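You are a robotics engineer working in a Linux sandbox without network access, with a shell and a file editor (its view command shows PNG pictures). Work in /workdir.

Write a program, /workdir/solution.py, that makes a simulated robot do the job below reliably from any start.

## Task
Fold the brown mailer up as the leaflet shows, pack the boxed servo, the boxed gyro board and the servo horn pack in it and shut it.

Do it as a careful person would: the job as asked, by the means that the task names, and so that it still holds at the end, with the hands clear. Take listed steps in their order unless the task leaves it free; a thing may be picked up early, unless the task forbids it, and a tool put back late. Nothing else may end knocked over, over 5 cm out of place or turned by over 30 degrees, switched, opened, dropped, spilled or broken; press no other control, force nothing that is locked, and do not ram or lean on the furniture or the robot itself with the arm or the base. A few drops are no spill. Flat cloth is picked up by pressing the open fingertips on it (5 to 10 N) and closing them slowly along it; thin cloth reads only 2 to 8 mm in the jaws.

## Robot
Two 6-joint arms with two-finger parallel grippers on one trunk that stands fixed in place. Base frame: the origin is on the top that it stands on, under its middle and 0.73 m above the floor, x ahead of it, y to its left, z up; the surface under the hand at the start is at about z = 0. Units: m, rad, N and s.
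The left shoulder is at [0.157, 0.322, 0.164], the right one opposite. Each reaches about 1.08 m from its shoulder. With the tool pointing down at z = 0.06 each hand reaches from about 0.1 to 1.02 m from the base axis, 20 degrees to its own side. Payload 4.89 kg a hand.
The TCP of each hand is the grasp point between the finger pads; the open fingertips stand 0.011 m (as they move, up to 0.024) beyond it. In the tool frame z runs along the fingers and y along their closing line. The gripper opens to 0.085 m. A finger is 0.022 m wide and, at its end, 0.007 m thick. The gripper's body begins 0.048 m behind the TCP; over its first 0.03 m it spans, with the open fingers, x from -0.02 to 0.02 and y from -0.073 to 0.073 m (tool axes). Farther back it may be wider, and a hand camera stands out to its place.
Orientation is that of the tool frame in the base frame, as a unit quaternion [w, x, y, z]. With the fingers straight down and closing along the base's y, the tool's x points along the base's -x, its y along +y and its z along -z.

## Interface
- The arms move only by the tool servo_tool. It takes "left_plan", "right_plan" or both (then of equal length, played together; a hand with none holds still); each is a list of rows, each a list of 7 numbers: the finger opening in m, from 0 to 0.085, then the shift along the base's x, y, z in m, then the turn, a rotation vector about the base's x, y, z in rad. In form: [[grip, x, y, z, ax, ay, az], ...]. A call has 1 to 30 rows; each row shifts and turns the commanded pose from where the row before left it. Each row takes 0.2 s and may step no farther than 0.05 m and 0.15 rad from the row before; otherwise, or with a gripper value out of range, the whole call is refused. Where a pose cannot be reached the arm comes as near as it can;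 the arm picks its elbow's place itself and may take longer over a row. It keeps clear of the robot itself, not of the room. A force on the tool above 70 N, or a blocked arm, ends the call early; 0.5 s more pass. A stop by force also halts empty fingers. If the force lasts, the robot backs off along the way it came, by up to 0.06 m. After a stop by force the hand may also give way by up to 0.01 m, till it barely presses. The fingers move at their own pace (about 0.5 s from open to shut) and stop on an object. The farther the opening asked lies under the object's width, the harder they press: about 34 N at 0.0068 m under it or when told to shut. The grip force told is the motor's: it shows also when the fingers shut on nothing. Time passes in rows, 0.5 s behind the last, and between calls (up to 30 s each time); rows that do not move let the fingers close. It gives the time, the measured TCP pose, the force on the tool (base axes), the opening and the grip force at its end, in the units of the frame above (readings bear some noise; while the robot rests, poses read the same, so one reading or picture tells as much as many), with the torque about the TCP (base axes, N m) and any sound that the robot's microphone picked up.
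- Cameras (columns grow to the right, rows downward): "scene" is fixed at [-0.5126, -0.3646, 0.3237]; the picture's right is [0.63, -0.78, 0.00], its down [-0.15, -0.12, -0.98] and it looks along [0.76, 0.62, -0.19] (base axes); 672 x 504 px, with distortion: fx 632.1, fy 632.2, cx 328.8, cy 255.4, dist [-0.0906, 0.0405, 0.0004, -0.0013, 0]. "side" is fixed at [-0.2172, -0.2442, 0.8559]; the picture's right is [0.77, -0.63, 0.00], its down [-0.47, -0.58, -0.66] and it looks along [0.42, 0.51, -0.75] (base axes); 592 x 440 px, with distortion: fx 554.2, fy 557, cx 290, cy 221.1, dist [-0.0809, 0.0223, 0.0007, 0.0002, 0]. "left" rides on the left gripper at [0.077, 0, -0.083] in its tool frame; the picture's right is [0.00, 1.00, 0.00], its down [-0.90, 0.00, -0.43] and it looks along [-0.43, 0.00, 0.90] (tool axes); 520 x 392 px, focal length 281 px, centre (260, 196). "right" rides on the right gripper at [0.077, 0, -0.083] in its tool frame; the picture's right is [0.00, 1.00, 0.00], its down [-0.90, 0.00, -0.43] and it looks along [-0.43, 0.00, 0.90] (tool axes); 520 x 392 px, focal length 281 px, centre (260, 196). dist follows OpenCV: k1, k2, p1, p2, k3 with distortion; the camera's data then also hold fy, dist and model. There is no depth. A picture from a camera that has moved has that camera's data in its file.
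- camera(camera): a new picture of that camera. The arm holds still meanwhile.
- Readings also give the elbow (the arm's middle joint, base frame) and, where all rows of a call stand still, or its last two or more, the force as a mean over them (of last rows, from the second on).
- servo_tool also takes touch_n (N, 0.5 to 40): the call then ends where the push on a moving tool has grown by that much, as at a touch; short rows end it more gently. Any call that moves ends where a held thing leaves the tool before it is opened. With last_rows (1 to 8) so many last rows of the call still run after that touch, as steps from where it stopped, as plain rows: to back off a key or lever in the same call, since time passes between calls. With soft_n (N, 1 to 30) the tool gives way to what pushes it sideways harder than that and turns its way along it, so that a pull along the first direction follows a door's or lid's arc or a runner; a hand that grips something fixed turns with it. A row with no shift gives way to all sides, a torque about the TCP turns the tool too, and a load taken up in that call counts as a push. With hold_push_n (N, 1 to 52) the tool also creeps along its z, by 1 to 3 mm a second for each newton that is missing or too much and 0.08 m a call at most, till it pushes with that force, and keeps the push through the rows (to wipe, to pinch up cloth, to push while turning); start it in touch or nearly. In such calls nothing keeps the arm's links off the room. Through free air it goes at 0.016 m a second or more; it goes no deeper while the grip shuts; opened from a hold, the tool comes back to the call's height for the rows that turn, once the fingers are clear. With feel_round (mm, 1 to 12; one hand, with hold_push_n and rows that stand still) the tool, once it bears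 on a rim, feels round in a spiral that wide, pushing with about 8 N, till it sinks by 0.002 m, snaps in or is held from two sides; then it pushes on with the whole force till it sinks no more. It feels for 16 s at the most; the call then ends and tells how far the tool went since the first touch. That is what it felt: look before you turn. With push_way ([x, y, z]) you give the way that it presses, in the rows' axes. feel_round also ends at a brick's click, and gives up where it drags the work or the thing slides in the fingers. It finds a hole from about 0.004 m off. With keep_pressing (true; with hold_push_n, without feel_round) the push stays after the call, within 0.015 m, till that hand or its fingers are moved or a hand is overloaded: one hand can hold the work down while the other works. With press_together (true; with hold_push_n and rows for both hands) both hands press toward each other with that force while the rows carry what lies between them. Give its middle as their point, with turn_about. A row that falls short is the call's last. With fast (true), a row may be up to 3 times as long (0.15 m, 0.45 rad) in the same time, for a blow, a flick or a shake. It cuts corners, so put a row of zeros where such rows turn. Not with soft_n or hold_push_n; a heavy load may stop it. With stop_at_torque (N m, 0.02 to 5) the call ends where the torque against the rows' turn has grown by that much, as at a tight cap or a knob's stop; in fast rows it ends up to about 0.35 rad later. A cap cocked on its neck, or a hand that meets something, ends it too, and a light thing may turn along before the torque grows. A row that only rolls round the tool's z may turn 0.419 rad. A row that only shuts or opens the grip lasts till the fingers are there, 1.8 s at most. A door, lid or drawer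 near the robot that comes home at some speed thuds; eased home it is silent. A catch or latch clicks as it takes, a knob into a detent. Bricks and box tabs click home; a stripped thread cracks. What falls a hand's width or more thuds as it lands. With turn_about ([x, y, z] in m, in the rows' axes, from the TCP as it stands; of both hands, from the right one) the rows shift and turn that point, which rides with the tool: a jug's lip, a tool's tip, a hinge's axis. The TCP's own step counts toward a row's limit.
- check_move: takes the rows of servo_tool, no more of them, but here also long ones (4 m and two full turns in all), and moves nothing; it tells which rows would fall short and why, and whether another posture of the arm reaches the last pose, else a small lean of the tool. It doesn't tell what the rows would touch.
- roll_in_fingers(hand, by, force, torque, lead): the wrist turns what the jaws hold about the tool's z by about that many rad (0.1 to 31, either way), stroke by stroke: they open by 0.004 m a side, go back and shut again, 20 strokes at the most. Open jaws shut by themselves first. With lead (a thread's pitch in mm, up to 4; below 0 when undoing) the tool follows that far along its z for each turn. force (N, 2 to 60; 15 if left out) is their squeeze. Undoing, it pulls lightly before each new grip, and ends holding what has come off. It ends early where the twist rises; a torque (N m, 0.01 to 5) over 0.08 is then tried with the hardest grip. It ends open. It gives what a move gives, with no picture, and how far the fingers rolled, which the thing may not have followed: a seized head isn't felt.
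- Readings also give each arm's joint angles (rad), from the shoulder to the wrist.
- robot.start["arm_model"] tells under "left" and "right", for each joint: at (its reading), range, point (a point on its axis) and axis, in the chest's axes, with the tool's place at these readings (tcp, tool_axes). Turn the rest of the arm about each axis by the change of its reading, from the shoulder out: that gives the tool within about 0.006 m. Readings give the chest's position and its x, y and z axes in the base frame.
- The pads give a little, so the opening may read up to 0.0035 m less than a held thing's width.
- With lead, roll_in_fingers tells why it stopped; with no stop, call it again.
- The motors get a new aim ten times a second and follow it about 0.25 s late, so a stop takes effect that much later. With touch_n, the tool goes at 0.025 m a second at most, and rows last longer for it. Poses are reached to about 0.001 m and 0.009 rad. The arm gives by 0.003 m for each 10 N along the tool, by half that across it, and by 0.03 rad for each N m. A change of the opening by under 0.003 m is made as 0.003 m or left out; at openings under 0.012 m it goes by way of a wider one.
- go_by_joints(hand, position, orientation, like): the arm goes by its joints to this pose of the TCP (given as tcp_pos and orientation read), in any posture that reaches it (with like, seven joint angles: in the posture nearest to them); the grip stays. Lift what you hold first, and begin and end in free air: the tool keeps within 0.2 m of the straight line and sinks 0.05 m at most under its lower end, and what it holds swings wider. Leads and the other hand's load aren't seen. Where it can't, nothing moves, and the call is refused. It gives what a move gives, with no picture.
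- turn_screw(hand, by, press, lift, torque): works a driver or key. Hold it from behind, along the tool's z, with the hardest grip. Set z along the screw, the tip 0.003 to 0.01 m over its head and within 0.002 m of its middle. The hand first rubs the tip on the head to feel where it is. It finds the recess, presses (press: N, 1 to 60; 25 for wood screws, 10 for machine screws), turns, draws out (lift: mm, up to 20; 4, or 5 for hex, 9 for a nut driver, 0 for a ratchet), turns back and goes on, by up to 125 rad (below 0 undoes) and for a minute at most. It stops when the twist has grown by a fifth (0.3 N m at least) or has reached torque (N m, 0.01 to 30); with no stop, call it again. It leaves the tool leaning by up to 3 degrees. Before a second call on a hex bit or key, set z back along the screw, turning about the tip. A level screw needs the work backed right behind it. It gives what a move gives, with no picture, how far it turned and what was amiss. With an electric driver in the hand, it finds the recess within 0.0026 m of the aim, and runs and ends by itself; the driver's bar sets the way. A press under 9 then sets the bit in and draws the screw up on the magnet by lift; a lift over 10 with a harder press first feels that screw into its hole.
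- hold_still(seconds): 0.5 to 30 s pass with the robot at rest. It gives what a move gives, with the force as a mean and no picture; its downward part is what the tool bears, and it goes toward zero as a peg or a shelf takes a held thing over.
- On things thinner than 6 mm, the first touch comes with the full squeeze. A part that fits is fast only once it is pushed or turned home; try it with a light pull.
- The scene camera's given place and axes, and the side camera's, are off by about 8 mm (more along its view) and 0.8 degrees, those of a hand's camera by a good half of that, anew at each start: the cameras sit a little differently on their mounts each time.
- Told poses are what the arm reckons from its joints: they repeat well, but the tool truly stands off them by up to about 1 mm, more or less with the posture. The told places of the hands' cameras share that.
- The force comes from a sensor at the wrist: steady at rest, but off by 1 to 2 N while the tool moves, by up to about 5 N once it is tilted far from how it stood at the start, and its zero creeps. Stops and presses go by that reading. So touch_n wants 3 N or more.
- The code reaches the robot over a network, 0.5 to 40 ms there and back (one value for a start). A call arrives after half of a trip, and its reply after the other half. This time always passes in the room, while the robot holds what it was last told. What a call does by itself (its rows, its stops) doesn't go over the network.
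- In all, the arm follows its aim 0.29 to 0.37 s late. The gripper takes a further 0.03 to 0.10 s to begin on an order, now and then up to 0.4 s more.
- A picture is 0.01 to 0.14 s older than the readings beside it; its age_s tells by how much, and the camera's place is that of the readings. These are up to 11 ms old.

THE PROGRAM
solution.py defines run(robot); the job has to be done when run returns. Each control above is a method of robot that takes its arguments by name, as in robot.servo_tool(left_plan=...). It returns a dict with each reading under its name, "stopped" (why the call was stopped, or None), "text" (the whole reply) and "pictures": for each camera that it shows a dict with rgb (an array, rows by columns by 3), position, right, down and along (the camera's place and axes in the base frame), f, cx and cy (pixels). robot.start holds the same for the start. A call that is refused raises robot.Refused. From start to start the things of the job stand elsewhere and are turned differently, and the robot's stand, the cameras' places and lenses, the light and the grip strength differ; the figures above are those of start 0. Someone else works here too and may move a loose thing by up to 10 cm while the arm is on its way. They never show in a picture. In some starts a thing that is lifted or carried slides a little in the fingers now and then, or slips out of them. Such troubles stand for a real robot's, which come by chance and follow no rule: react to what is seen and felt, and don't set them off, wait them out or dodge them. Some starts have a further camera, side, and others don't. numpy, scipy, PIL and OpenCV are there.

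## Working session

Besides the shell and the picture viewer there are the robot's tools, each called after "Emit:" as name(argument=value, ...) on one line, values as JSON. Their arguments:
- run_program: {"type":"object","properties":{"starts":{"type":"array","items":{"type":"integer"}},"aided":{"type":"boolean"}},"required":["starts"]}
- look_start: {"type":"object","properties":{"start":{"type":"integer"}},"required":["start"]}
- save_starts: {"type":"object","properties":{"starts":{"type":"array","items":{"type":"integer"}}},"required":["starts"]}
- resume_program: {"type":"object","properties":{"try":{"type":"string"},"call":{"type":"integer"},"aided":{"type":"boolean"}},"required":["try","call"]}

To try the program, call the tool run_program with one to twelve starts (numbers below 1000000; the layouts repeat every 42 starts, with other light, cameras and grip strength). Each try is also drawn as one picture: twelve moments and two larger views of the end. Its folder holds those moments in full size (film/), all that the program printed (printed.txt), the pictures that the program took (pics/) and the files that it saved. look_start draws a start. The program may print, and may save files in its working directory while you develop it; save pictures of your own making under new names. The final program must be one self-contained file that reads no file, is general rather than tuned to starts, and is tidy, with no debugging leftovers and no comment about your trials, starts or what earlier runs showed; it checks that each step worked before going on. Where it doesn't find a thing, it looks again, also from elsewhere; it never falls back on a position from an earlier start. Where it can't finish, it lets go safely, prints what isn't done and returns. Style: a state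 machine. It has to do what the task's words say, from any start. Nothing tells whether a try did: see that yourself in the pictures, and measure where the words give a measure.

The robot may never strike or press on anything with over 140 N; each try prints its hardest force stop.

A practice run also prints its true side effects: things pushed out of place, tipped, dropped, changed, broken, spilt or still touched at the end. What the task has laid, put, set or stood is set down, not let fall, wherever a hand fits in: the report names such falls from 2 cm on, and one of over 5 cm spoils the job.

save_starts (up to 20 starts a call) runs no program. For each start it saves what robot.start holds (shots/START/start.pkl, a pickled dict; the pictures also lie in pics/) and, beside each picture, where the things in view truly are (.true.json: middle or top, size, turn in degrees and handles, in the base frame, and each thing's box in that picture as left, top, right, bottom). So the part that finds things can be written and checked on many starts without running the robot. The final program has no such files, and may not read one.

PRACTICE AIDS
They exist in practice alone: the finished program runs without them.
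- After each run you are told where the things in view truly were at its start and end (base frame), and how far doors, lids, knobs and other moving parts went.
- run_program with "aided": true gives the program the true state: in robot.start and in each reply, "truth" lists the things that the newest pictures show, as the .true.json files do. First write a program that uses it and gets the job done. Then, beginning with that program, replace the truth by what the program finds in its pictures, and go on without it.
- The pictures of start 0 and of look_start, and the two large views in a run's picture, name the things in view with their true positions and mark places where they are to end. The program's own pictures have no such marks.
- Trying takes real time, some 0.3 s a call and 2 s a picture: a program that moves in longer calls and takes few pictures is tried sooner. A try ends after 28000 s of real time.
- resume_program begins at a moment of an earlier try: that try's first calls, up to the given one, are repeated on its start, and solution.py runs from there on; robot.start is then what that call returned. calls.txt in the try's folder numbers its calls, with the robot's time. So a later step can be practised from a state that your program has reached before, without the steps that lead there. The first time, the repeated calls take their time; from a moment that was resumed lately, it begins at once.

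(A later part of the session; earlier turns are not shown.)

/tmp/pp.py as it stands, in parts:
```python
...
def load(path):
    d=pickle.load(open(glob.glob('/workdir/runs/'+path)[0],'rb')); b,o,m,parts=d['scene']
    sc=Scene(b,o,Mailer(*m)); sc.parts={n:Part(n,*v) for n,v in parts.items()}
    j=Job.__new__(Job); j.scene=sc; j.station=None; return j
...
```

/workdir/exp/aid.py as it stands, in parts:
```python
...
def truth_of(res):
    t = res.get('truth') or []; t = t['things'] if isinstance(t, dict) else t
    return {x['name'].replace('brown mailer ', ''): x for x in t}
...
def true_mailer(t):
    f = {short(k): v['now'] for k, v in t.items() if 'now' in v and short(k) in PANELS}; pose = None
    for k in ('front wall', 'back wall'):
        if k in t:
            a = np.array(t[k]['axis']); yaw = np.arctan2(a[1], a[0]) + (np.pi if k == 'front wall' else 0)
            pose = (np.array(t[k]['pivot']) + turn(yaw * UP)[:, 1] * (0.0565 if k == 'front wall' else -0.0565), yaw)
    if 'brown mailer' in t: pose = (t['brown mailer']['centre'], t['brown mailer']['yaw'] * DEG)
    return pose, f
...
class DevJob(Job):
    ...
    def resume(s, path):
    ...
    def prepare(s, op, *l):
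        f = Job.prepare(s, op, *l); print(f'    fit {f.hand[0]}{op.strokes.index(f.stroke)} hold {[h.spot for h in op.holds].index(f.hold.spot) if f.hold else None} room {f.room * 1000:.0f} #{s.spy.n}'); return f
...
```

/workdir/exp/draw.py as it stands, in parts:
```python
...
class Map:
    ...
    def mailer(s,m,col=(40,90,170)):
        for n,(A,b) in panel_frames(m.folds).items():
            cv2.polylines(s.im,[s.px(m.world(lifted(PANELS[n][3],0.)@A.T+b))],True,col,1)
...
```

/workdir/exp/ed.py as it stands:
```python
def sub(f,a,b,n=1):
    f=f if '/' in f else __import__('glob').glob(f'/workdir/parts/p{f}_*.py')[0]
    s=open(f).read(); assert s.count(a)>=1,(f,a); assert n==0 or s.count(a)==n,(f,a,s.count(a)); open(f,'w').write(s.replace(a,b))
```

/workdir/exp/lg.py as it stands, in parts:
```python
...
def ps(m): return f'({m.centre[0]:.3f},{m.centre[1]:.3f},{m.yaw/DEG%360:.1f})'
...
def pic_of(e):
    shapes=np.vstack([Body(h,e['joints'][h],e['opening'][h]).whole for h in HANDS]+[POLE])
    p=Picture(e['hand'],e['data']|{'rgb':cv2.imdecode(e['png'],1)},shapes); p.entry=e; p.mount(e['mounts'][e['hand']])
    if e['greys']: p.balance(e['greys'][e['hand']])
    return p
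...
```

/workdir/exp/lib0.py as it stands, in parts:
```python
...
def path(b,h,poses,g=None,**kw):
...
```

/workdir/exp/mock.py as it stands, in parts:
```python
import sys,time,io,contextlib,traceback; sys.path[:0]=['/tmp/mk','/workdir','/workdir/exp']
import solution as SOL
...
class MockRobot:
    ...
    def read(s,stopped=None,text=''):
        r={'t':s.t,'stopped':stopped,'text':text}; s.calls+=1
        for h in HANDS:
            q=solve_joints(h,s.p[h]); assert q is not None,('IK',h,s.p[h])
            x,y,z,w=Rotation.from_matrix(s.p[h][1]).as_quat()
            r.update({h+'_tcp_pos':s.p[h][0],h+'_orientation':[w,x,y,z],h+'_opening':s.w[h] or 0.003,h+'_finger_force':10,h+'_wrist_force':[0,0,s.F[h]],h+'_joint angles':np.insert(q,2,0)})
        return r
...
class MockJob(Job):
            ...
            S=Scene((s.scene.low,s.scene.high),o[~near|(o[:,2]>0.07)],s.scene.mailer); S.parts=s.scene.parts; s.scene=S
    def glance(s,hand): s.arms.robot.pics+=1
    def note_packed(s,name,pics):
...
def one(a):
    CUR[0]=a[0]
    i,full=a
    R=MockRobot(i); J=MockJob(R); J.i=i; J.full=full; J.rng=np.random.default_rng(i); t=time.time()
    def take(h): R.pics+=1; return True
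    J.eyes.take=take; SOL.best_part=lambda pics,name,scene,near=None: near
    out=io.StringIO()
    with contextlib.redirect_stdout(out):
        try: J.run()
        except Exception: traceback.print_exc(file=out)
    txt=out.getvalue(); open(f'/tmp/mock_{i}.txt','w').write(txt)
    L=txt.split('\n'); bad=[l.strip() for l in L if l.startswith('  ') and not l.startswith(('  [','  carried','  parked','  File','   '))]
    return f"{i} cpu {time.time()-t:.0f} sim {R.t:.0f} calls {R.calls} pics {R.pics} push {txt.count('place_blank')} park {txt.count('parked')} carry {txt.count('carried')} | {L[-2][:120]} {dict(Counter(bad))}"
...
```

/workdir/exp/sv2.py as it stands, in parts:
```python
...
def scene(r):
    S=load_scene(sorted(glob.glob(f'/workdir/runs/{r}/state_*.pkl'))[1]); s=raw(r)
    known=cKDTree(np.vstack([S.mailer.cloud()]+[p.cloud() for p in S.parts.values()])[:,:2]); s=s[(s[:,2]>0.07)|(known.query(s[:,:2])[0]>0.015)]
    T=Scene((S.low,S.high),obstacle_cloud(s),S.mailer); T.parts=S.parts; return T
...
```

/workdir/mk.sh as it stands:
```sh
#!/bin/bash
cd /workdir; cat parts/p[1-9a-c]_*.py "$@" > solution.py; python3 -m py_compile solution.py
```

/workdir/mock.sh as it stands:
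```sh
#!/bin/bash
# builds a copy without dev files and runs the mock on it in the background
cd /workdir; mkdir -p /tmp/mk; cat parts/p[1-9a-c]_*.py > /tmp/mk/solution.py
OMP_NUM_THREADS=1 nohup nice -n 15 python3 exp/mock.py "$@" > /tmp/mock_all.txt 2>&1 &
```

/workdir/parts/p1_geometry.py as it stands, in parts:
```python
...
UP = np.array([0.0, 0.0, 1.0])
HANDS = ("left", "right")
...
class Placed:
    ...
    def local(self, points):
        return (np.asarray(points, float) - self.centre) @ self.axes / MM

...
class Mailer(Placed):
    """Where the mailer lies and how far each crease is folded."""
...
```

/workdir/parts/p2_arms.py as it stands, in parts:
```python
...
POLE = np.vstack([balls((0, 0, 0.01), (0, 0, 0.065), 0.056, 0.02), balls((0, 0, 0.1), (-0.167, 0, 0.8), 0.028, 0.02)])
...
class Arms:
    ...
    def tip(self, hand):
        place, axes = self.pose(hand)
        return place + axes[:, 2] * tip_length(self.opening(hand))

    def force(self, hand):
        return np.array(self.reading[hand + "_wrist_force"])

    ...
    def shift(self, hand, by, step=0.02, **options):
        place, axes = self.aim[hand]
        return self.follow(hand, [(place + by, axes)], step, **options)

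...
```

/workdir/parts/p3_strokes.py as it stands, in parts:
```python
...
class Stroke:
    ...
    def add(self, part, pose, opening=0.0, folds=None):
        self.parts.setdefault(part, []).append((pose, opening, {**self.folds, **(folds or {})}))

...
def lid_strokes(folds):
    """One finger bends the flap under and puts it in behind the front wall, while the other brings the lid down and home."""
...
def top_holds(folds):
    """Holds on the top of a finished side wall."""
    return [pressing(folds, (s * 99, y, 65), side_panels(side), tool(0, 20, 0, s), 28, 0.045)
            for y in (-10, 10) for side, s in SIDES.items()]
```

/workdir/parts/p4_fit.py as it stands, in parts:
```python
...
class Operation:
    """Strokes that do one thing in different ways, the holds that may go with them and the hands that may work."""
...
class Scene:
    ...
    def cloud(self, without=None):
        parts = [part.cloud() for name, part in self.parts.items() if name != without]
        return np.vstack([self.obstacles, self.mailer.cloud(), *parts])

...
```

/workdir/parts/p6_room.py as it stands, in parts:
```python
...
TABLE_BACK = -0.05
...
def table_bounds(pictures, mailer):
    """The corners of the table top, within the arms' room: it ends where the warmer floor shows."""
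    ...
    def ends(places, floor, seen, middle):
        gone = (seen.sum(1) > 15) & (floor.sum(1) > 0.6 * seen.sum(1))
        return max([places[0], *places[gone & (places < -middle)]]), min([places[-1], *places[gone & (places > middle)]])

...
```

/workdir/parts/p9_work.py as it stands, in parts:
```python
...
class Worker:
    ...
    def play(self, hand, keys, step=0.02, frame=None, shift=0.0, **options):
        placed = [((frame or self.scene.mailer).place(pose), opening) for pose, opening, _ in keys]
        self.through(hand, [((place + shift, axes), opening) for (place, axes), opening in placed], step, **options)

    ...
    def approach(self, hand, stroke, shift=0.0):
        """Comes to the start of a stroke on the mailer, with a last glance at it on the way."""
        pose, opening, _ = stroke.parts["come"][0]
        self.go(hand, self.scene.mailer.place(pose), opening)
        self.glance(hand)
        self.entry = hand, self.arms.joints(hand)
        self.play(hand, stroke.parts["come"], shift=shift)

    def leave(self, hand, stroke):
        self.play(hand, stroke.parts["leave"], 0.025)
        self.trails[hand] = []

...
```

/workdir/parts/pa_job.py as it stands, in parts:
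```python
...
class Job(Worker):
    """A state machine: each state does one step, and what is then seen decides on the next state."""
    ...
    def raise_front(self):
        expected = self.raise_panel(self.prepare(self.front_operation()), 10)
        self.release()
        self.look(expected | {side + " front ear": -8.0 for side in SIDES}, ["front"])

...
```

```bash
cd /workdir; for r in 139 142; do echo "--- $r"; grep -vE "glance|PRESS|heard" runs/066_start$r/out.txt | cut -c1-135 | grep -vE "^    look 0.[89]|^    look 1" ; done
```

```text
--- 139
== #0 t=0 cpu=0 22:27:52 search
    survey (0.065,0.184,267.0) err 0.4,-0.1,0.1  
    table [-0.05 -0.92  0.66  0.53] obstacles 5836 [-0.12 -0.32  0.    0.75  0.37  0.27] {' pack': (1, 2), 'board': (1, 2), 'servo': (1
== #40 t=80 cpu=20 22:30:28 place_blank
    parked  pack (0.360,-0.640,127.5) #53
    parked board (0.480,-0.600,53.7) #64
    #70 t=189.2 ['stopped in row 6 (left hand): the held thing left the tool; the commanded pose is now the measured one']
  the boxed servo has slipped out
== #70 t=189 cpu=137 22:42:31 recover
== #77 t=209 cpu=141 22:43:07 seek boxed servo
== #80 t=220 cpu=142 22:43:18 place_blank
    parked servo (0.520,0.440,5.1) #90
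    push left [ 88. 252.] -> [-32. 264.]
    predicted (0.063,0.197,290.2) station (0.160,0.000,45.0)
== #100 t=298 cpu=181 22:46:38 place_blank
    push right [ 88. 252.] -> [-31. 274.]
    predicted (0.063,0.219,311.7) station (0.160,0.000,45.0)
== #113 t=368 cpu=224 22:50:41 place_blank
    push right [  75. -115.] -> [140. -16.]
    predicted (0.109,0.239,334.1) station (0.160,0.000,45.0)
== #124 t=426 cpu=298 22:57:15 place_blank
    push right [ 46. 296.] -> [ -9. 252.]
  the mailer is not where it was
== #128 t=470 cpu=331 22:59:27 recover
== #137 t=501 cpu=335 23:00:10 place_blank
    push right [ 46. 296.] -> [ -9. 252.]
    predicted (0.061,0.196,337.5) station (0.160,0.000,45.0)
    look 0.76/230 (0.062,0.197,334.0) err -0.2,-1.2,-0.2  
== #150 t=564 cpu=355 23:02:19 place_blank
    push right [-151.   78.] -> [-86.  52.]
  there is no free way for the right hand
== #152 t=605 cpu=420 23:05:26 recover
== #159 t=648 cpu=423 23:06:03 place_blank
    push right [-151.   78.] -> [-86.  52.]
    predicted (0.112,0.145,334.6) station (0.160,0.000,45.0)
== #173 t=740 cpu=479 23:09:19 place_blank
    push right [ 88. 242.] -> [-28. 241.]
    predicted (0.096,0.148,355.3) station (0.160,0.000,45.0)
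== #186 t=803 cpu=505 23:11:18 place_blank
    push left [-151.   78.] -> [-86.  52.]
    predicted (0.152,0.125,354.5) station (0.160,0.000,45.0)
== #195 t=850 cpu=538 23:13:13 place_blank
    push right [-162.   64.] -> [-168.   -3.]
    predicted (0.156,0.113,8.6) station (0.160,0.000,45.0)
== #206 t=897 cpu=558 23:14:38 place_blank
    push right [114. 222.] -> [ 16. 150.]
    predicted (0.120,0.012,17.6) station (0.160,0.000,45.0)
== #217 t=934 cpu=566 23:15:31 place_blank
    push left [-151.  -98.] -> [ -39. -154.]
    predicted (0.183,0.024,38.9) station (0.160,0.000,45.0)
== #227 t=966 cpu=580 23:16:23 raise_front
    fit r1 hold 4 room 14 #232
== #251 t=1055 cpu=584 23:18:22 raise_back
    carried to (0.160,-0.200,345.0) #260
    fit l0 hold 0 room 11 #267
== #285 t=1175 cpu=596 23:21:24 raise_back
    carried to (0.240,-0.200,345.0) #295
    fit l0 hold 5 room 11 #303
== #319 t=1298 cpu=611 23:24:13 press_back
    fit l0 hold 5 room 12 #325
== #342 t=1374 cpu=618 23:26:03 fold_ear right back
    parked board (0.520,-0.640,53.7) #352
    carried to (0.400,-0.360,270.0) #362
  the boxed gyro board is not in the fingers
== #369 t=1481 cpu=650 23:28:18 recover
== #376 t=1498 cpu=664 23:28:47 seek boxed gyro board
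== #378 t=1518 cpu=664 23:29:03 fold_ear right back
    parked board (0.480,-0.680,53.7) #388
    fit r3 hold 4 room 9 #395
== #410 t=1614 cpu=673 23:31:38 fold_ear left back
    carried to (0.280,-0.160,300.0) #421
    fit l0 hold 0 room 8 #425
== #441 t=1738 cpu=714 23:35:34 fold_ear right front
    carried to (0.280,-0.120,315.0) #452
    fit r3 hold 0 room 14 #456
== #471 t=1832 cpu=728 23:37:57 fold_ear left front
    fit r1 hold 5 room 9 #479
== #513 t=1945 cpu=746 23:40:57 lift_side right
    fit r0 hold 0 room 14 #517
== #535 t=2017 cpu=750 23:42:40 right_back right
  the mailer is not where it was
== #541 t=2040 cpu=753 23:42:57 recover
== #549 t=2061 cpu=763 23:43:20 right_back right
    carried to (0.280,-0.120,300.0) #555
    fit r0 hold 0 room 14 #560
== #574 t=2140 cpu=770 23:44:39 roll_side right
    fit r0 hold 0 room 14 #574
== #600 t=2200 cpu=772 23:45:59 lift_side left
    carried to (0.320,-0.160,300.0) #611
    fit l0 hold 0 room 8 #615
== #631 t=2292 cpu=777 23:47:49 roll_side left
    fit l0 hold 0 room 14 #631
== #655 t=2342 cpu=779 23:49:17 pack boxed servo
    carried to (0.280,-0.120,270.0) #665
    fit l0 hold None room 11 #665
== #690 t=2436 cpu=783 23:50:37 pack boxed gyro board
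    fit r0 hold None room 14 #690
== #712 t=2496 cpu=786 23:51:24 pack servo horn pack
    fit r0 hold None room 14 #712
== #732 t=2550 cpu=788 23:52:07 fold_wing right
    fit r0 hold 0 room 14 #736
== #749 t=2601 cpu=789 23:53:38 fold_wing left
    fit l0 hold 2 room 8 #758
== #771 t=2667 cpu=792 23:55:24 bend_flap
    carried to (0.240,-0.080,225.0) #782
    fit r2 hold 0 room 8 #788
== #801 t=2755 cpu=804 23:57:11 shut_lid
    fit r0 hold 0 room 14 #801
    #809 t=2782.3 ['stopped in row 3 (left hand): the held thing left the tool; the commanded pose is now the measured one']
== #818 t=2807 cpu=807 23:58:15 The mailer is packed and shut.
calls 819 t 2811.9 cpu 807
--- 142
== #0 t=0 cpu=0 22:27:55 search
    survey (0.144,0.080,283.0) err 0.3,2.3,0.3  
    table [-0.05 -0.92  0.66  0.53] obstacles 5438 [-0.14 -0.04  0.    0.62  0.53  0.27] {' pack': (5, -9), 'board': (2, -1), 'servo': 
== #40 t=77 cpu=21 22:30:22 place_blank
    parked board (0.520,-0.600,358.2) #52
    parked servo (0.480,-0.400,82.2) #64
    push left [151.  88.] -> [ 49. 155.]
    predicted (0.147,0.135,307.4) station (0.200,0.160,345.0)
    poor fit 0.10/223 of 1 pictures
== #73 t=206 cpu=140 22:43:01 place_blank
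    push right [ 77. 252.] -> [-42. 246.]
    predicted (0.120,0.127,317.6) station (0.200,0.160,345.0)
== #86 t=274 cpu=225 22:49:03 place_blank
    push left [  85. -130.] -> [155. -25.]
    predicted (0.173,0.156,340.9) station (0.200,0.160,345.0)
== #95 t=306 cpu=237 22:50:21 place_blank
    push left [-140.  -88.] -> [-113. -101.]
    predicted (0.180,0.164,339.2) station (0.200,0.160,345.0)
== #105 t=360 cpu=339 22:57:50 place_blank
    push left [204. -63.] -> [213. -34.]
    predicted (0.194,0.171,344.7) station (0.200,0.160,345.0)
== #114 t=407 cpu=404 23:01:08 place_blank
    push left [-26. 296.] -> [-40. 270.]
    predicted (0.190,0.149,347.3) station (0.200,0.160,345.0)
== #123 t=456 cpu=454 23:04:23 raise_front
    fit r0 hold 3 room 14 #129
== #148 t=561 cpu=459 23:06:23 raise_back
    #154 t=579.6 ['stopped in row 6 (right hand): the held thing left the tool; the commanded pose is now the measured one']
  the servo horn pack has slipped out
== #154 t=580 cpu=461 23:06:39 recover
== #162 t=598 cpu=475 23:07:36 seek servo horn pack
== #164 t=615 cpu=476 23:07:48 raise_back
  the servo horn pack has slipped out
== #172 t=646 cpu=481 23:08:21 recover
== #179 t=662 cpu=493 23:09:01 seek servo horn pack
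== #182 t=680 cpu=493 23:09:12 raise_back
    carried to (0.160,0.040,315.0) #190
    fit l1 hold 1 room 13 #197
== #214 t=781 cpu=503 23:11:11 raise_back
    fit l0 hold 1 room 14 #214
== #229 t=839 cpu=508 23:12:16 press_back
    carried to (0.240,0.040,330.0) #239
    fit l0 hold 1 room 14 #246
== #260 t=940 cpu=517 23:14:11 fold_ear right back
    carried to (0.240,0.040,315.0) #270
    fit r3 hold 0 room 14 #276
== #290 t=1032 cpu=527 23:16:44 fold_ear right front
    fit r0 hold 0 room 14 #290
== #303 t=1074 cpu=530 23:18:26 fold_ear left back
    carried to (0.360,-0.040,330.0) #314
    fit r0 hold 1 room 9 #319
  there is no free way for the right hand
== #319 t=1131 cpu=558 23:20:22 recover
== #330 t=1174 cpu=572 23:21:28 fold_ear left back
    fit r2 hold 0 room 0 #335
  there is no free way for the right hand
== #335 t=1202 cpu=582 23:22:02 recover
== #344 t=1230 cpu=592 23:22:49 shift_mailer
    carried to (0.440,-0.080,330.0) #352
== #362 t=1301 cpu=604 23:24:10 fold_ear left back
    fit r0 hold 1 room 8 #367
  there is no free way for the right hand
== #367 t=1315 cpu=618 23:24:48 recover
== #379 t=1359 cpu=632 23:25:56 shift_mailer
    carried to (0.480,-0.120,345.0) #387
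== #397 t=1428 cpu=643 23:27:17 fold_ear left back
    fit l3 hold 2 room 10 #402
== #418 t=1499 cpu=650 23:29:43 fold_ear left front
    fit l0 hold 2 room 14 #418
== #432 t=1546 cpu=656 23:31:30 lift_side right
    carried to (0.280,-0.080,345.0) #444
    fit r0 hold 2 room 7 #449
== #464 t=1668 cpu=681 23:35:07 right_back right
    fit r0 hold 2 room 7 #464
== #476 t=1698 cpu=685 23:36:12 roll_side right
    fit l0 hold 0 room 6 #484
== #515 t=1793 cpu=692 23:39:00 lift_side left
    carried to (0.400,-0.120,330.0) #528
    fit l0 hold 0 room 14 #535
== #552 t=1917 cpu=702 23:41:59 roll_side left
    fit l0 hold 0 room 14 #552
== #583 t=1980 cpu=706 23:43:36 pack boxed servo
    parked servo (0.400,-0.640,82.2) #596
== #596 t=2014 cpu=706 23:43:59 pack boxed servo
    fit r0 hold None room 14 #596
== #618 t=2067 cpu=708 23:44:36 pack boxed gyro board
    fit r0 hold None room 14 #618
== #642 t=2134 cpu=710 23:45:21 pack servo horn pack
    fit r0 hold None room 14 #642
== #662 t=2180 cpu=712 23:45:52 fold_wing right
    carried to (0.320,-0.120,300.0) #669
    fit r0 hold 0 room 14 #675
== #689 t=2259 cpu=716 23:47:40 fold_wing left
    carried to (0.320,-0.120,285.0) #700
    fit l0 hold 2 room 14 #704
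== #718 t=2335 cpu=719 23:49:35 bend_flap
    carried to (0.360,-0.040,285.0) #729
    fit r0 hold 0 room 6 #735
== #748 t=2417 cpu=728 23:51:15 shut_lid
    fit r0 hold 0 room 14 #748
    #756 t=2443.8 ['stopped in row 3 (left hand): the held thing left the tool; the commanded pose is now the measured one']
== #766 t=2469 cpu=731 23:52:12 shut_lid
    fit r0 hold 0 room 14 #772
    #779 t=2507.4 ['stopped in row 3 (left hand): the held thing left the tool; the commanded pose is now the measured one']
== #789 t=2533 cpu=734 23:53:11 The mailer is packed and shut.
calls 790 t 2537.6 cpu 734
```

```bash
cd /workdir; sed -n '/#718 t=/,$p' runs/066_start142/out.txt | cut -c1-190; OMP_NUM_THREADS=1 python3 exp/lg.py 066_start142 744 790;  OMP_NUM_THREADS=1 python3 exp/lg.py 066_start142 744 790 pics; grep -c "shut_lid" runs/06[036]_*/out.txt | grep -v ":[01]$"
```

```text
== #718 t=2335 cpu=719 23:49:35 bend_flap
    carried to (0.360,-0.040,285.0) #729
    fit r0 hold 0 room 6 #735
    look 0.95/506 (0.362,-0.038,285.0) err 0.7,1.3,0.1  back=89(90)
== #748 t=2417 cpu=728 23:51:15 shut_lid
    fit r0 hold 0 room 14 #748
    #756 t=2443.8 ['stopped in row 3 (left hand): the held thing left the tool; the commanded pose is now the measured one']
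    look 0.97/654 (0.362,-0.039,285.0) err 0.3,0.9,0.0  back=91(90) flap=101(93)
== #766 t=2469 cpu=731 23:52:12 shut_lid
    fit r0 hold 0 room 14 #772
    #779 t=2507.4 ['stopped in row 3 (left hand): the held thing left the tool; the commanded pose is now the measured one']
    look 0.93/636 (0.363,-0.039,285.0) err 0.4,0.6,-0.1  back=91(90)
== #789 t=2533 cpu=734 23:53:11 The mailer is packed and shut.
calls 790 t 2537.6 cpu 734
744 ('bend_flap',) look (0.362,-0.038,285.0) back=89 flap=54 front=90 LBE=90 LFE=90 LI=87 LO=90 LT=92 LW=94 lid=-1 RW=94
746 ('bend_flap',) look (0.362,-0.038,285.0) back=89 flap=54 front=90 LBE=90 LFE=90 LI=87 LO=90 LT=92 LW=94 lid=-1 RW=94
748 ('bend_flap',) look (0.362,-0.038,285.0) back=89 flap=54 front=90 LBE=90 LFE=90 LI=87 LO=90 LT=92 LW=94 lid=-1 RW=94
760 ('shut_lid',) look (0.362,-0.039,285.0) back=91 flap=101 front=90 LFE=90 LT=92 LW=94 lid=76 RFE=90 RI=93 RT=86 RW=94
763 ('shut_lid',) look (0.362,-0.039,285.0) back=91 flap=101 LBE=90 LFE=90 LI=87 LO=90 LT=92 LW=94 lid=76 RT=86
766 ('shut_lid',) look (0.362,-0.039,285.0) back=91 flap=101 front=90 LT=92 lid=76 RBE=90 RFE=90 RI=93 RO=90 RT=86 RW=94
769 ('shut_lid',) glance (0.362,-0.039,285.0) back=91 flap=101 front=90 LBE=90 LFE=90 LI=87 LO=90 LT=92 LW=94 lid=76 RW=94
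783 ('shut_lid',) look (0.363,-0.039,285.0) back=91 flap=88 front=90 LFE=90 LT=92 LW=94 lid=92 RFE=90 RI=93 RT=86 RW=94
786 ('shut_lid',) look (0.363,-0.039,285.0) back=91 flap=88 LBE=90 LFE=90 LI=87 LO=90 LT=92 LW=94 lid=92 RT=86
789 ('shut_lid',) look (0.363,-0.039,285.0) back=91 flap=88 front=90 LT=92 lid=92 RBE=90 RFE=90 RI=93 RO=90 RT=86 RW=94
runs/060_start43/out.txt:2
runs/066_start142/out.txt:2
runs/066_start155/out.txt:2
```

View /workdir/v/tmp.jpg

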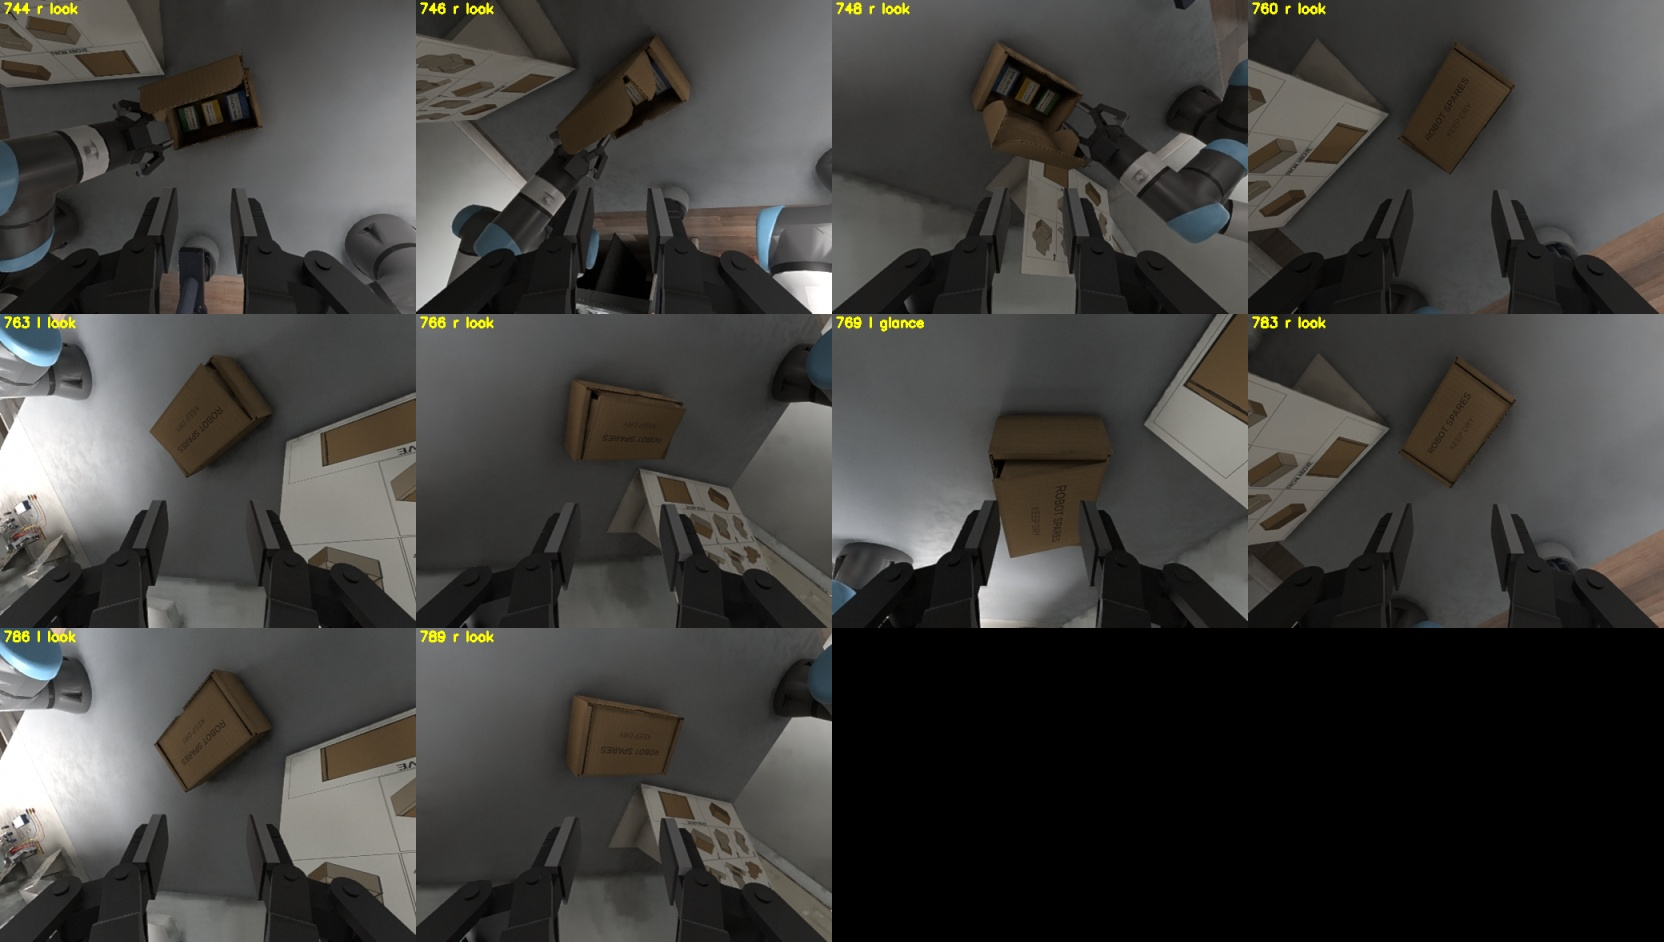

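```bash
cd /workdir; sed -n '749,760p' runs/066_start142/calls.txt | cut -c1-260; echo; sed -n '/shut_lid/,$p' runs/066_start155/out.txt | cut -c1-170; sed -n '/shut_lid/,$p' runs/060_start43/out.txt | cut -c1-170;  sed -n '/shut_lid/,$p' runs/066_start139/out.txt | cut -c1-170; sed -n '801,812p' runs/066_start139/calls.txt | cut -c1-260
```

```text
749 2423.8 s servo_tool
750 2425.3 s servo_tool
751 2431.9 s servo_tool
752 2434.8 s servo_tool
753 2439.3 s servo_tool
754 2440.8 s servo_tool
755 2442.7 s servo_tool
756 2443.8 s servo_tool
757 2444.8 s servo_tool
758 2450.7 s servo_tool
759 2453.2 s servo_tool
760 2453.3 s camera

== #610 t=1952 cpu=355 23:26:49 shut_lid
    fit r1 hold 3 room 14 #610
    #618 t=1981.0 ['stopped in row 3 (left hand): the held thing left the tool; the commanded pose is now the measured one']
    look 0.98/637 (0.358,-0.201,14.0) err 0.6,-0.7,0.0  back=91(90) flap=100(89)
== #627 t=2006 cpu=360 23:28:09 shut_lid
    fit r1 hold 1 room 14 #633
    #640 t=2045.0 ['stopped in row 3 (left hand): the held thing left the tool; the commanded pose is now the measured one']
    look 0.91/769 (0.358,-0.202,14.0) err 0.8,-0.4,-0.0  back=91(90) lid=92(87)
== #649 t=2072 cpu=365 23:29:24 The mailer is packed and shut.
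calls 650 t 2080.1 cpu 365
== #589 t=1839 cpu=349 19:50:34 shut_lid
    glance (0.361,-0.038,103.0) err -1.7,3.3,1.6  back=90(89) flap=64(87) LI=72(90) LO=51(90) LT=46(90)
  the mailer is not where it was
== #594 t=1859 cpu=350 19:50:54 recover
    look 0.73/611 (0.361,-0.038,103.0) err -0.5,0.8,0.2  back=90(89) LI=72(90) LO=51(90) LT=46(90)
== #600 t=1876 cpu=356 19:51:12 shut_lid
    fit l0 hold 0 room 14 #604
    #607 t=1904.9 ['stopped in row 28 (right hand): the held thing left the tool; the commanded pose is now the measured one']
    #608 t=1908.2 ['stopped in row 9 (left hand): the held thing left the tool; the commanded pose is now the measured one']
    #610 PRESS  at 74 N
    #610 t=1913.1 ['stopped in row 15 (left hand): the force on the tool passed its limit at 74 N (the readings are from after the']
  the left hand was stopped
== #610 t=1913 cpu=357 19:51:52 recover
    #611 t=1916.3 ['stopped in row 12 (right hand): the held thing left the tool; the commanded pose is now the measured one']
    poor fit 0.05/617 of 3 pictures
    poor fit 0.05/585 of 3 pictures
    poor fit 0.03/1110 of 5 pictures
    poor fit 0.05/921 of 5 pictures
    look 0.05/921 (0.330,0.374,176.0) err -59.0,409.5,-72.8 tilt 16 back=88(89) flap=125(65) LBE=83(92) LI=73(90) LW=71(88) lid=-5(-0)
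  the mailer does not look as it should
== #626 t=1973 cpu=390 19:53:51 recover
    poor fit 0.00/525 of 3 pictures
    poor fit 0.00/348 of 3 pictures
    poor fit 0.00/920 of 5 pictures
    poor fit 0.01/761 of 5 pictures
    look 0.01/761 (0.331,0.370,177.0) err -50.7,406.5,-73.8 tilt 16 back=88(89) flap=124(65) LBE=83(92) LI=73(90) LW=71(88) lid=-5(-0)
  the mailer does not look as it should
== #638 t=2026 cpu=425 19:55:46 recover
    poor fit 0.00/500 of 3 pictures
    poor fit 0.00/315 of 3 pictures
    poor fit 0.00/944 of 5 pictures
    poor fit 0.01/754 of 5 pictures
    look 0.01/754 (0.330,0.367,178.0) err -44.5,404.3,-74.8 tilt 15 back=88(89) flap=123(65) LBE=83(92) LI=73(90) LW=71(88) lid=-5(-0)
  the mailer does not look as it should
== #650 t=2096 cpu=470 19:58:14 recover
    poor fit 0.00/512 of 3 pictures
    poor fit 0.00/318 of 3 pictures
    poor fit 0.01/1002 of 5 pictures
    poor fit 0.00/735 of 5 pictures
    look 0.00/735 (0.331,0.363,178.0) err -43.3,400.4,-74.8 tilt 15 back=88(89) flap=122(65) LBE=83(92) LI=73(90) LW=71(88) lid=-6(-0) RW=88(92)
  the mailer does not look as it should
== #662 t=2161 cpu=502 20:00:08 recover
    poor fit 0.00/534 of 3 pictures
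    poor fit 0.00/286 of 3 pictures
    poor fit 0.01/993 of 5 pictures
    poor fit 0.06/844 of 5 pictures
    look 0.06/844 (0.335,0.379,178.0) err -39.9,416.5,-74.8 tilt 15 back=88(89) flap=128(65) LBE=83(92) LI=74(90) LW=71(88) lid=-6(-0) RW=88(92)
  the mailer does not look as it should
== #674 t=2220 cpu=532 20:01:52 recover
    poor fit 0.00/528 of 3 pictures
    poor fit 0.00/287 of 3 pictures
    poor fit 0.01/1135 of 5 pictures
    poor fit 0.07/736 of 5 pictures
    look 0.07/736 (0.335,0.378,178.0) err -39.9,415.5,-74.8 tilt 15 back=88(89) flap=128(65) LBE=83(92) LI=74(90) LW=71(88) lid=-6(-0) RW=88(92)
  the mailer does not look as it should
== #686 t=2282 cpu=573 20:03:44 The mailer is not finished: dev stop: troubles. Packed so far: boxed gyro board, boxed servo, servo horn pack.
calls 687 t 2308.6 cpu 573
== #801 t=2755 cpu=804 23:57:11 shut_lid
    fit r0 hold 0 room 14 #801
    #809 t=2782.3 ['stopped in row 3 (left hand): the held thing left the tool; the commanded pose is now the measured one']
    look 0.91/671 (0.241,-0.081,225.0) err 1.1,-1.4,0.6  back=91(89)
== #818 t=2807 cpu=807 23:58:15 The mailer is packed and shut.
calls 819 t 2811.9 cpu 807
801 2755.2 s camera
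802 2762.7 s servo_tool
803 2764.2 s servo_tool
804 2770.9 s servo_tool
805 2774.0 s servo_tool
806 2777.9 s servo_tool
807 2779.7 s servo_tool
808 2781.2 s servo_tool
809 2782.3 s servo_tool
810 2783.5 s servo_tool
811 2789.4 s servo_tool
812 2792.4 s servo_tool
```

```bash
cd /workdir; for r in 133 139 147 155; do grep -B4 -A6 "is not in the fingers" runs/066_start$r/out.txt | cut -c1-130; echo; done; grep -h "PRESS" runs/066_*/out.txt | cut -c1-140 | sort -t' ' -k8 | tail -30
```

```text
== #0 t=0 cpu=0 22:28:48 search
    survey (0.060,0.190,254.0) err -1.3,-0.6,-0.5  
    table [-0.05 -0.92  0.66  0.63] obstacles 5926 [-0.12 -0.27  0.    0.76  0.59  0.27] {' pack': (3, 2), 'board': (2, 1), 'servo
== #39 t=77 cpu=23 22:32:00 place_blank
  the servo horn pack is not in the fingers
== #44 t=120 cpu=50 22:35:06 recover
    look 0.94/663 (0.060,0.190,254.0) err -1.1,-0.7,-0.5  
== #53 t=148 cpu=54 22:35:43 seek servo horn pack
== #55 t=154 cpu=55 22:35:51 place_blank
    parked board (0.360,-0.640,55.5) #70
    parked  pack (0.200,-0.680,144.9) #82

    look 0.89/495 (0.242,-0.198,346.0) err -0.9,-1.2,-0.1  back=87(87)
== #342 t=1374 cpu=618 23:26:03 fold_ear right back
    parked board (0.520,-0.640,53.7) #352
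    carried to (0.400,-0.360,270.0) #362
  the boxed gyro board is not in the fingers
== #369 t=1481 cpu=650 23:28:18 recover
    look 0.92/666 (0.400,-0.361,270.0) err -0.6,0.9,0.0  back=82(82)
== #376 t=1498 cpu=664 23:28:47 seek boxed gyro board
== #378 t=1518 cpu=664 23:29:03 fold_ear right back
    parked board (0.480,-0.680,53.7) #388
    fit r3 hold 4 room 9 #395

    survey (0.222,-0.429,104.0) err 1.0,-0.7,-0.5  
    table [-0.05 -0.88  0.42  0.8 ] obstacles 4683 [-0.26 -0.62  0.   -0.06  0.04  0.27] {' pack': (1, 6), 'board': (1, -1), 'serv
== #39 t=71 cpu=21 22:31:52 place_blank
    parked  pack (0.360,-0.720,83.7) #52
  the boxed gyro board is not in the fingers
== #57 t=149 cpu=151 22:43:30 recover
    look 0.95/515 (0.222,-0.429,104.0) err -0.3,-1.0,-0.6  
== #64 t=170 cpu=155 22:43:54 seek boxed gyro board
== #67 t=181 cpu=155 22:44:03 place_blank
    parked board (0.280,0.440,15.9) #79
    push right [-172.   53.] -> [-136.  -61.]

    table [-0.05 -0.82  0.47  0.8 ] obstacles 5980 [-0.3  -0.71  0.   -0.01  0.7   0.27] {' pack': (4, -7), 'board': (2, -1), 'ser
== #39 t=73 cpu=20 22:31:04 place_blank
    parked  pack (0.400,0.400,46.3) #51
    parked board (0.400,0.280,89.3) #63
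  the boxed servo is not in the fingers
== #69 t=188 cpu=90 22:38:59 recover
    look 0.94/742 (0.272,-0.537,68.0) err 0.1,-1.1,0.4  
== #79 t=220 cpu=94 22:39:38 seek boxed servo
== #83 t=237 cpu=95 22:39:54 place_blank
    parked servo (0.400,-0.160,339.7) #95
    push right [-235.   22.] -> [-155.  112.]
```

```bash
cd /workdir; python3 - <<'E'
import sys; sys.path.insert(0,'exp')
from ed import sub
sub('6','''    return np.array([max(back + 0.12, TABLE_BACK), right]), np.array([front + 0.12, left])''',
'''    if back == xs[0] - 0.12:
        back = min(-0.05, mailer.cloud()[:, 0].min() + 0.02) - 0.125
    return np.array([max(back + 0.125, TABLE_BACK), right]), np.array([front + 0.12, left])''')
sub('6','TABLE_BACK = -0.05','TABLE_BACK = -0.12')
E
cat exp/pl.py | head -40; sed -n '/^def table_bounds/,/^def texture/p' parts/p6_room.py
```

```text
import sys,time; sys.path[:0]=['/workdir','/workdir/exp']
from draw import *
def scene_of(i):
    import os,pickle
    if os.path.exists(f'/workdir/exp/scenes/{i}.pkl'):
        b,o,m,parts=pickle.load(open(f'/workdir/exp/scenes/{i}.pkl','rb'))['scene']
        S=Scene(b,o,Mailer(*m)); S.parts={n:Part(n,*v) for n,v in parts.items()}; return S
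    t=truth(i); A='mailer leaflet' in t and t['mailer leaflet']['centre'][0]>0.2
    obst=FAR_AWAY
    if A:
        L=leaflet_cloud(t['mailer leaflet']['centre'],t['mailer leaflet']['yaw']); obst=obstacle_cloud(np.repeat(L[L[:,2]>0.03]+[0,0,0.01],8,0))
    b=(np.array([-0.05,-0.85]),np.array([0.66,0.55])) if A else (np.array([-0.05,-0.9]),np.array([0.40,0.45]))
    S=Scene(b,obst,Mailer(t['brown mailer']['centre'],t['brown mailer']['yaw']*DEG))
    for n in PARTS:
        S.parts[n]=Part(n,t[n]['centre'],t[n]['yaw']*DEG) if n in t else Part(n,(0.15,-0.15),0.5)
    return S
def ps(m): return f'({m.centre[0]:.2f},{m.centre[1]:.2f},{m.yaw/DEG%360:.0f})'
def one(i):
    S=scene_of(i); f=S.mailer.folds; op=Operation(front_strokes(f),base_holds(f)); t=time.time(); M=Map(230,str(i)); M.dots(S.obstacles[:-1]); M.mailer(S.mailer); M.rect(S.low,S.high)
    for p in S.parts.values(): M.part(p)
    out=f'{i} {ps(S.mailer)} '
    if S.fit(S.mailer,op): return out+'fits',M
    st=next(S.stations([op],S.mailer,5),None); out+=f'-> {st and ps(st)} {time.time()-t:.0f}s '; t=time.time()
    if st:
        plan=S.plan_pushes(st,op); out+=f'{time.time()-t:.0f}s '
        for fit,pl in plan or []:
            out+=fit.hand[0]+ps(pl[-1]); M.dots(pl[0].world([k[0][0]/MM for k in fit.stroke.parts['push']]),(0,0,255))
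        if plan: M.mailer(pl[-1],(200,0,0))
    return out,M
if __name__=='__main__':
    from multiprocessing import Pool
    maps=[]
    for o,M in Pool(2).imap(one,[int(a) for a in sys.argv[1:]] or range(42)): print(o,flush=True); maps.append(M)
    save(maps,4,'plans')
def table_bounds(pictures, mailer):
    """The corners of the table top, within the arms' room: it ends where the warmer floor shows."""
    xs, ys = (np.arange(low, high, 0.005) for low, high in zip(ROOM_LOW, ROOM_HIGH))
    grid = np.dstack([*np.meshgrid(xs, ys, indexing="ij"), np.zeros((len(xs), len(ys)))])
    floor, seen = np.zeros(grid.shape[:2]), np.zeros(grid.shape[:2])
    for picture in pictures:
        pixels = picture.project(grid)
        shown = picture.shows(pixels) & (sample(cv2.dilate(Model(mailer).silhouette(picture), np.ones((9, 9))), pixels) == 0)
        floor += shown * (sample(cv2.GaussianBlur(picture.warm, (0, 0), 1), pixels) > FLOOR_WARMTH)
        seen += shown

    def ends(places, floor, seen, middle):
        gone = (seen.sum(1) > 15) & (floor.sum(1) > 0.6 * seen.sum(1))
        return max([places[0], *places[gone & (places < -middle)]]), min([places[-1], *places[gone & (places > middle)]])

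    back, front = ends(xs - 0.12, floor[:, np.abs(ys) < 0.45], seen[:, np.abs(ys) < 0.45], 0.15)
    rows = (xs > 0.05) & (xs < min(front + 0.1, 0.35))
    right, left = ends(ys, floor[rows].T, seen[rows].T, 0.45)
    if back == xs[0] - 0.12:
        back = min(-0.05, mailer.cloud()[:, 0].min() + 0.02) - 0.125
    return np.array([max(back + 0.125, TABLE_BACK), right]), np.array([front + 0.12, left])


def texture(picture):
```

```bash
cd /workdir; python3 - <<'E'
import sys; sys.path.insert(0,'exp')
from ed import sub
s=open('parts/p6_room.py').read()
a=s.index('    def ends(places'); b=s.index('def texture')
s=s[:a]+'''    def ends(places, floor, seen, low, high):
        gone = (seen.sum(1) > 15) & (floor.sum(1) > 0.6 * seen.sum(1))
        return max(places[gone & (places < low)], default=places[0]), min(places[gone & (places > high)], default=places[-1])

    back, front = ends(xs, floor[:, np.abs(ys) < 0.45], seen[:, np.abs(ys) < 0.45], -0.03, 0.27)
    rows = (xs > 0.05) & (xs < min(front - 0.02, 0.35))
    right, left = ends(ys, floor[rows].T, seen[rows].T, -0.45, 0.45)
    if back < CLEAR_BEHIND:
        back = min(-POLE[0, 3], mailer.cloud()[:, 0].min() + 0.015)
    return np.array([back + 0.005, right]), np.array([front, left])


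'''+s[b:]
s=s.replace('TABLE_BACK = -0.12\n','# Where no edge shows this near behind the robot, the table is only trusted under the pole and the mailer.\nCLEAR_BEHIND = -0.13\n')
open('parts/p6_room.py','w').write(s)
sub('exp/mock.py','''    def glance(s,hand)''','''    def raise_front(s):
        if 'push' in sys.argv: raise KeyError('placed '+ps(s.scene.mailer))
        Job.raise_front(s)
    def glance(s,hand)''')
sub('exp/mock.py',"rng=np.random.default_rng(i)","rng=np.random.default_rng(i+int(os.environ.get('SEED',0)))")
sub('exp/mock.py',"import sys,time,io,","import os,sys,time,io,")
E
./mk.sh; ls exp/scenes | tr '\n' ' '; cat > /tmp/sc.py <<'E'
import sys,os; sys.path[:0]=['/workdir','/workdir/exp']
from lg import *
done=set()
for r in sorted(glob.glob('runs/06[036]_*'))[::-1]:
    i=int(r.split('start')[1])%42
    if i in done: continue
    done.add(i)
    E=pickle.load(open(r+'/log_001.pkl','rb')); st=sorted(glob.glob(r+'/state_*.pkl'))[1]; d=pickle.load(open(st,'rb'))
    m=Mailer(*d['scene'][2]); P=[]
    for e in E[::2]:
        e['greys']=d['greys']; e['mounts']={h:d['mounts'][0].reshape(2,6)[k] for k,h in enumerate(HANDS)}; P.append(pic_of(e))
    b=table_bounds(P,m); print(i,np.round(b,3).ravel(),len(d['scene'][3]))
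    pickle.dump({'scene':(b,*d['scene'][1:])},open(f'exp/scenes/{i}.pkl','wb'))
print(sorted(set(range(42))-done))
E
OMP_NUM_THREADS=1 python3 /tmp/sc.py
```

```text
1.pkl 11.pkl 12.pkl 15.pkl 17.pkl 20.pkl 21.pkl 23.pkl 26.pkl 29.pkl 3.pkl 31.pkl 33.pkl 35.pkl 38.pkl 4.pkl 5.pkl 35 [-0.051 -0.775  0.425  0.8  ] 3
29 [-0.051 -0.825  0.47   0.8  ] 3
21 [-0.051 -0.875  0.42   0.8  ] 3
17 [-0.065 -0.92   0.66   0.525] 3
16 [-0.065 -0.92   0.66   0.525] 3
15 [-0.051 -0.725  0.47   0.8  ] 3
14 [-0.06  -0.92   0.66   0.525] 3
13 [-0.065 -0.92   0.66   0.525] 3
12 [-0.065 -0.92   0.66   0.525] 3
10 [-0.065 -0.92   0.66   0.625] 3
9 [-0.115 -0.92   0.66   0.575] 3
7 [-0.065 -0.92   0.66   0.625] 3
8 [-0.065 -0.92   0.66   0.525] 3
6 [-0.065 -0.92   0.66   0.525] 3
4 [-0.051 -0.87   0.42   0.8  ] 3
3 [-0.115 -0.92   0.66   0.575] 3
2 [-0.065 -0.92   0.66   0.525] 3
1 [-0.051 -0.675  0.52   0.8  ] 3
41 [-0.07 -0.92  0.66  0.53] 3
38 [-0.065 -0.92   0.66   0.525] 3
23 [-0.051 -0.525  0.47   0.8  ] 3
20 [-0.051 -0.725  0.47   0.8  ] 3
33 [-0.051 -0.775  0.425  0.8  ] 3
31 [-0.051 -0.92   0.47   0.8  ] 3
30 [-0.065 -0.92   0.66   0.625] 3
26 [-0.065 -0.92   0.66   0.625] 3
11 [-0.051 -0.825  0.37   0.8  ] 3
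5 [-0.051 -0.87   0.42   0.67 ] 3
[0, 18, 19, 22, 24, 25, 27, 28, 32, 34, 36, 37, 39, 40]
```

```bash
cd /workdir; ./mock.sh push 9 13 16 7 41 0 18 19 22 24 25 27 28 32 34 36 37 39 40 17 10 12 14 2 3 6 8 26 30 38; cat > /tmp/flags.py <<'E'

def run(robot):
    job = DevJob(robot); job.resume('/workdir/runs/066_start142/state_0748.pkl'); arms = job.arms
    fit = job.prepare(Operation(lid_strokes(job.folds), top_holds(job.folds))); hand, keys = fit.hand, fit.stroke.parts
    job.approach(hand, fit.stroke)
    job.play(hand, keys["fold"], 0.005, touch_n=35)
    def tell(tag):
        r = robot.camera(camera=hand); f = true_mailer(truth_of(r))[1]
        print(tag, 'tip', job.scene.mailer.local(arms.tip(hand)).round(1), 'F', arms.force(hand).round(1), 'lid', f.get('lid'), 'flap', f.get('flap'), arms.reading['stopped'], [l for l in arms.reading['text'].split('\n') if 'heard' in l])
    tell('fold')
    for k in keys['shut']:
        job.play(hand, [k], 0.005, touch_n=35); tell('shut')
    for k in range(10):
        arms.shift(hand, -0.001 * UP, 0.001); tell(k)
        if abs(arms.force(hand)[2]) > 25: break
    job.leave(hand, fit.stroke); tell('left')
E
./mk.sh exp/aid.py /tmp/flags.py
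```

```text
(no output)
```

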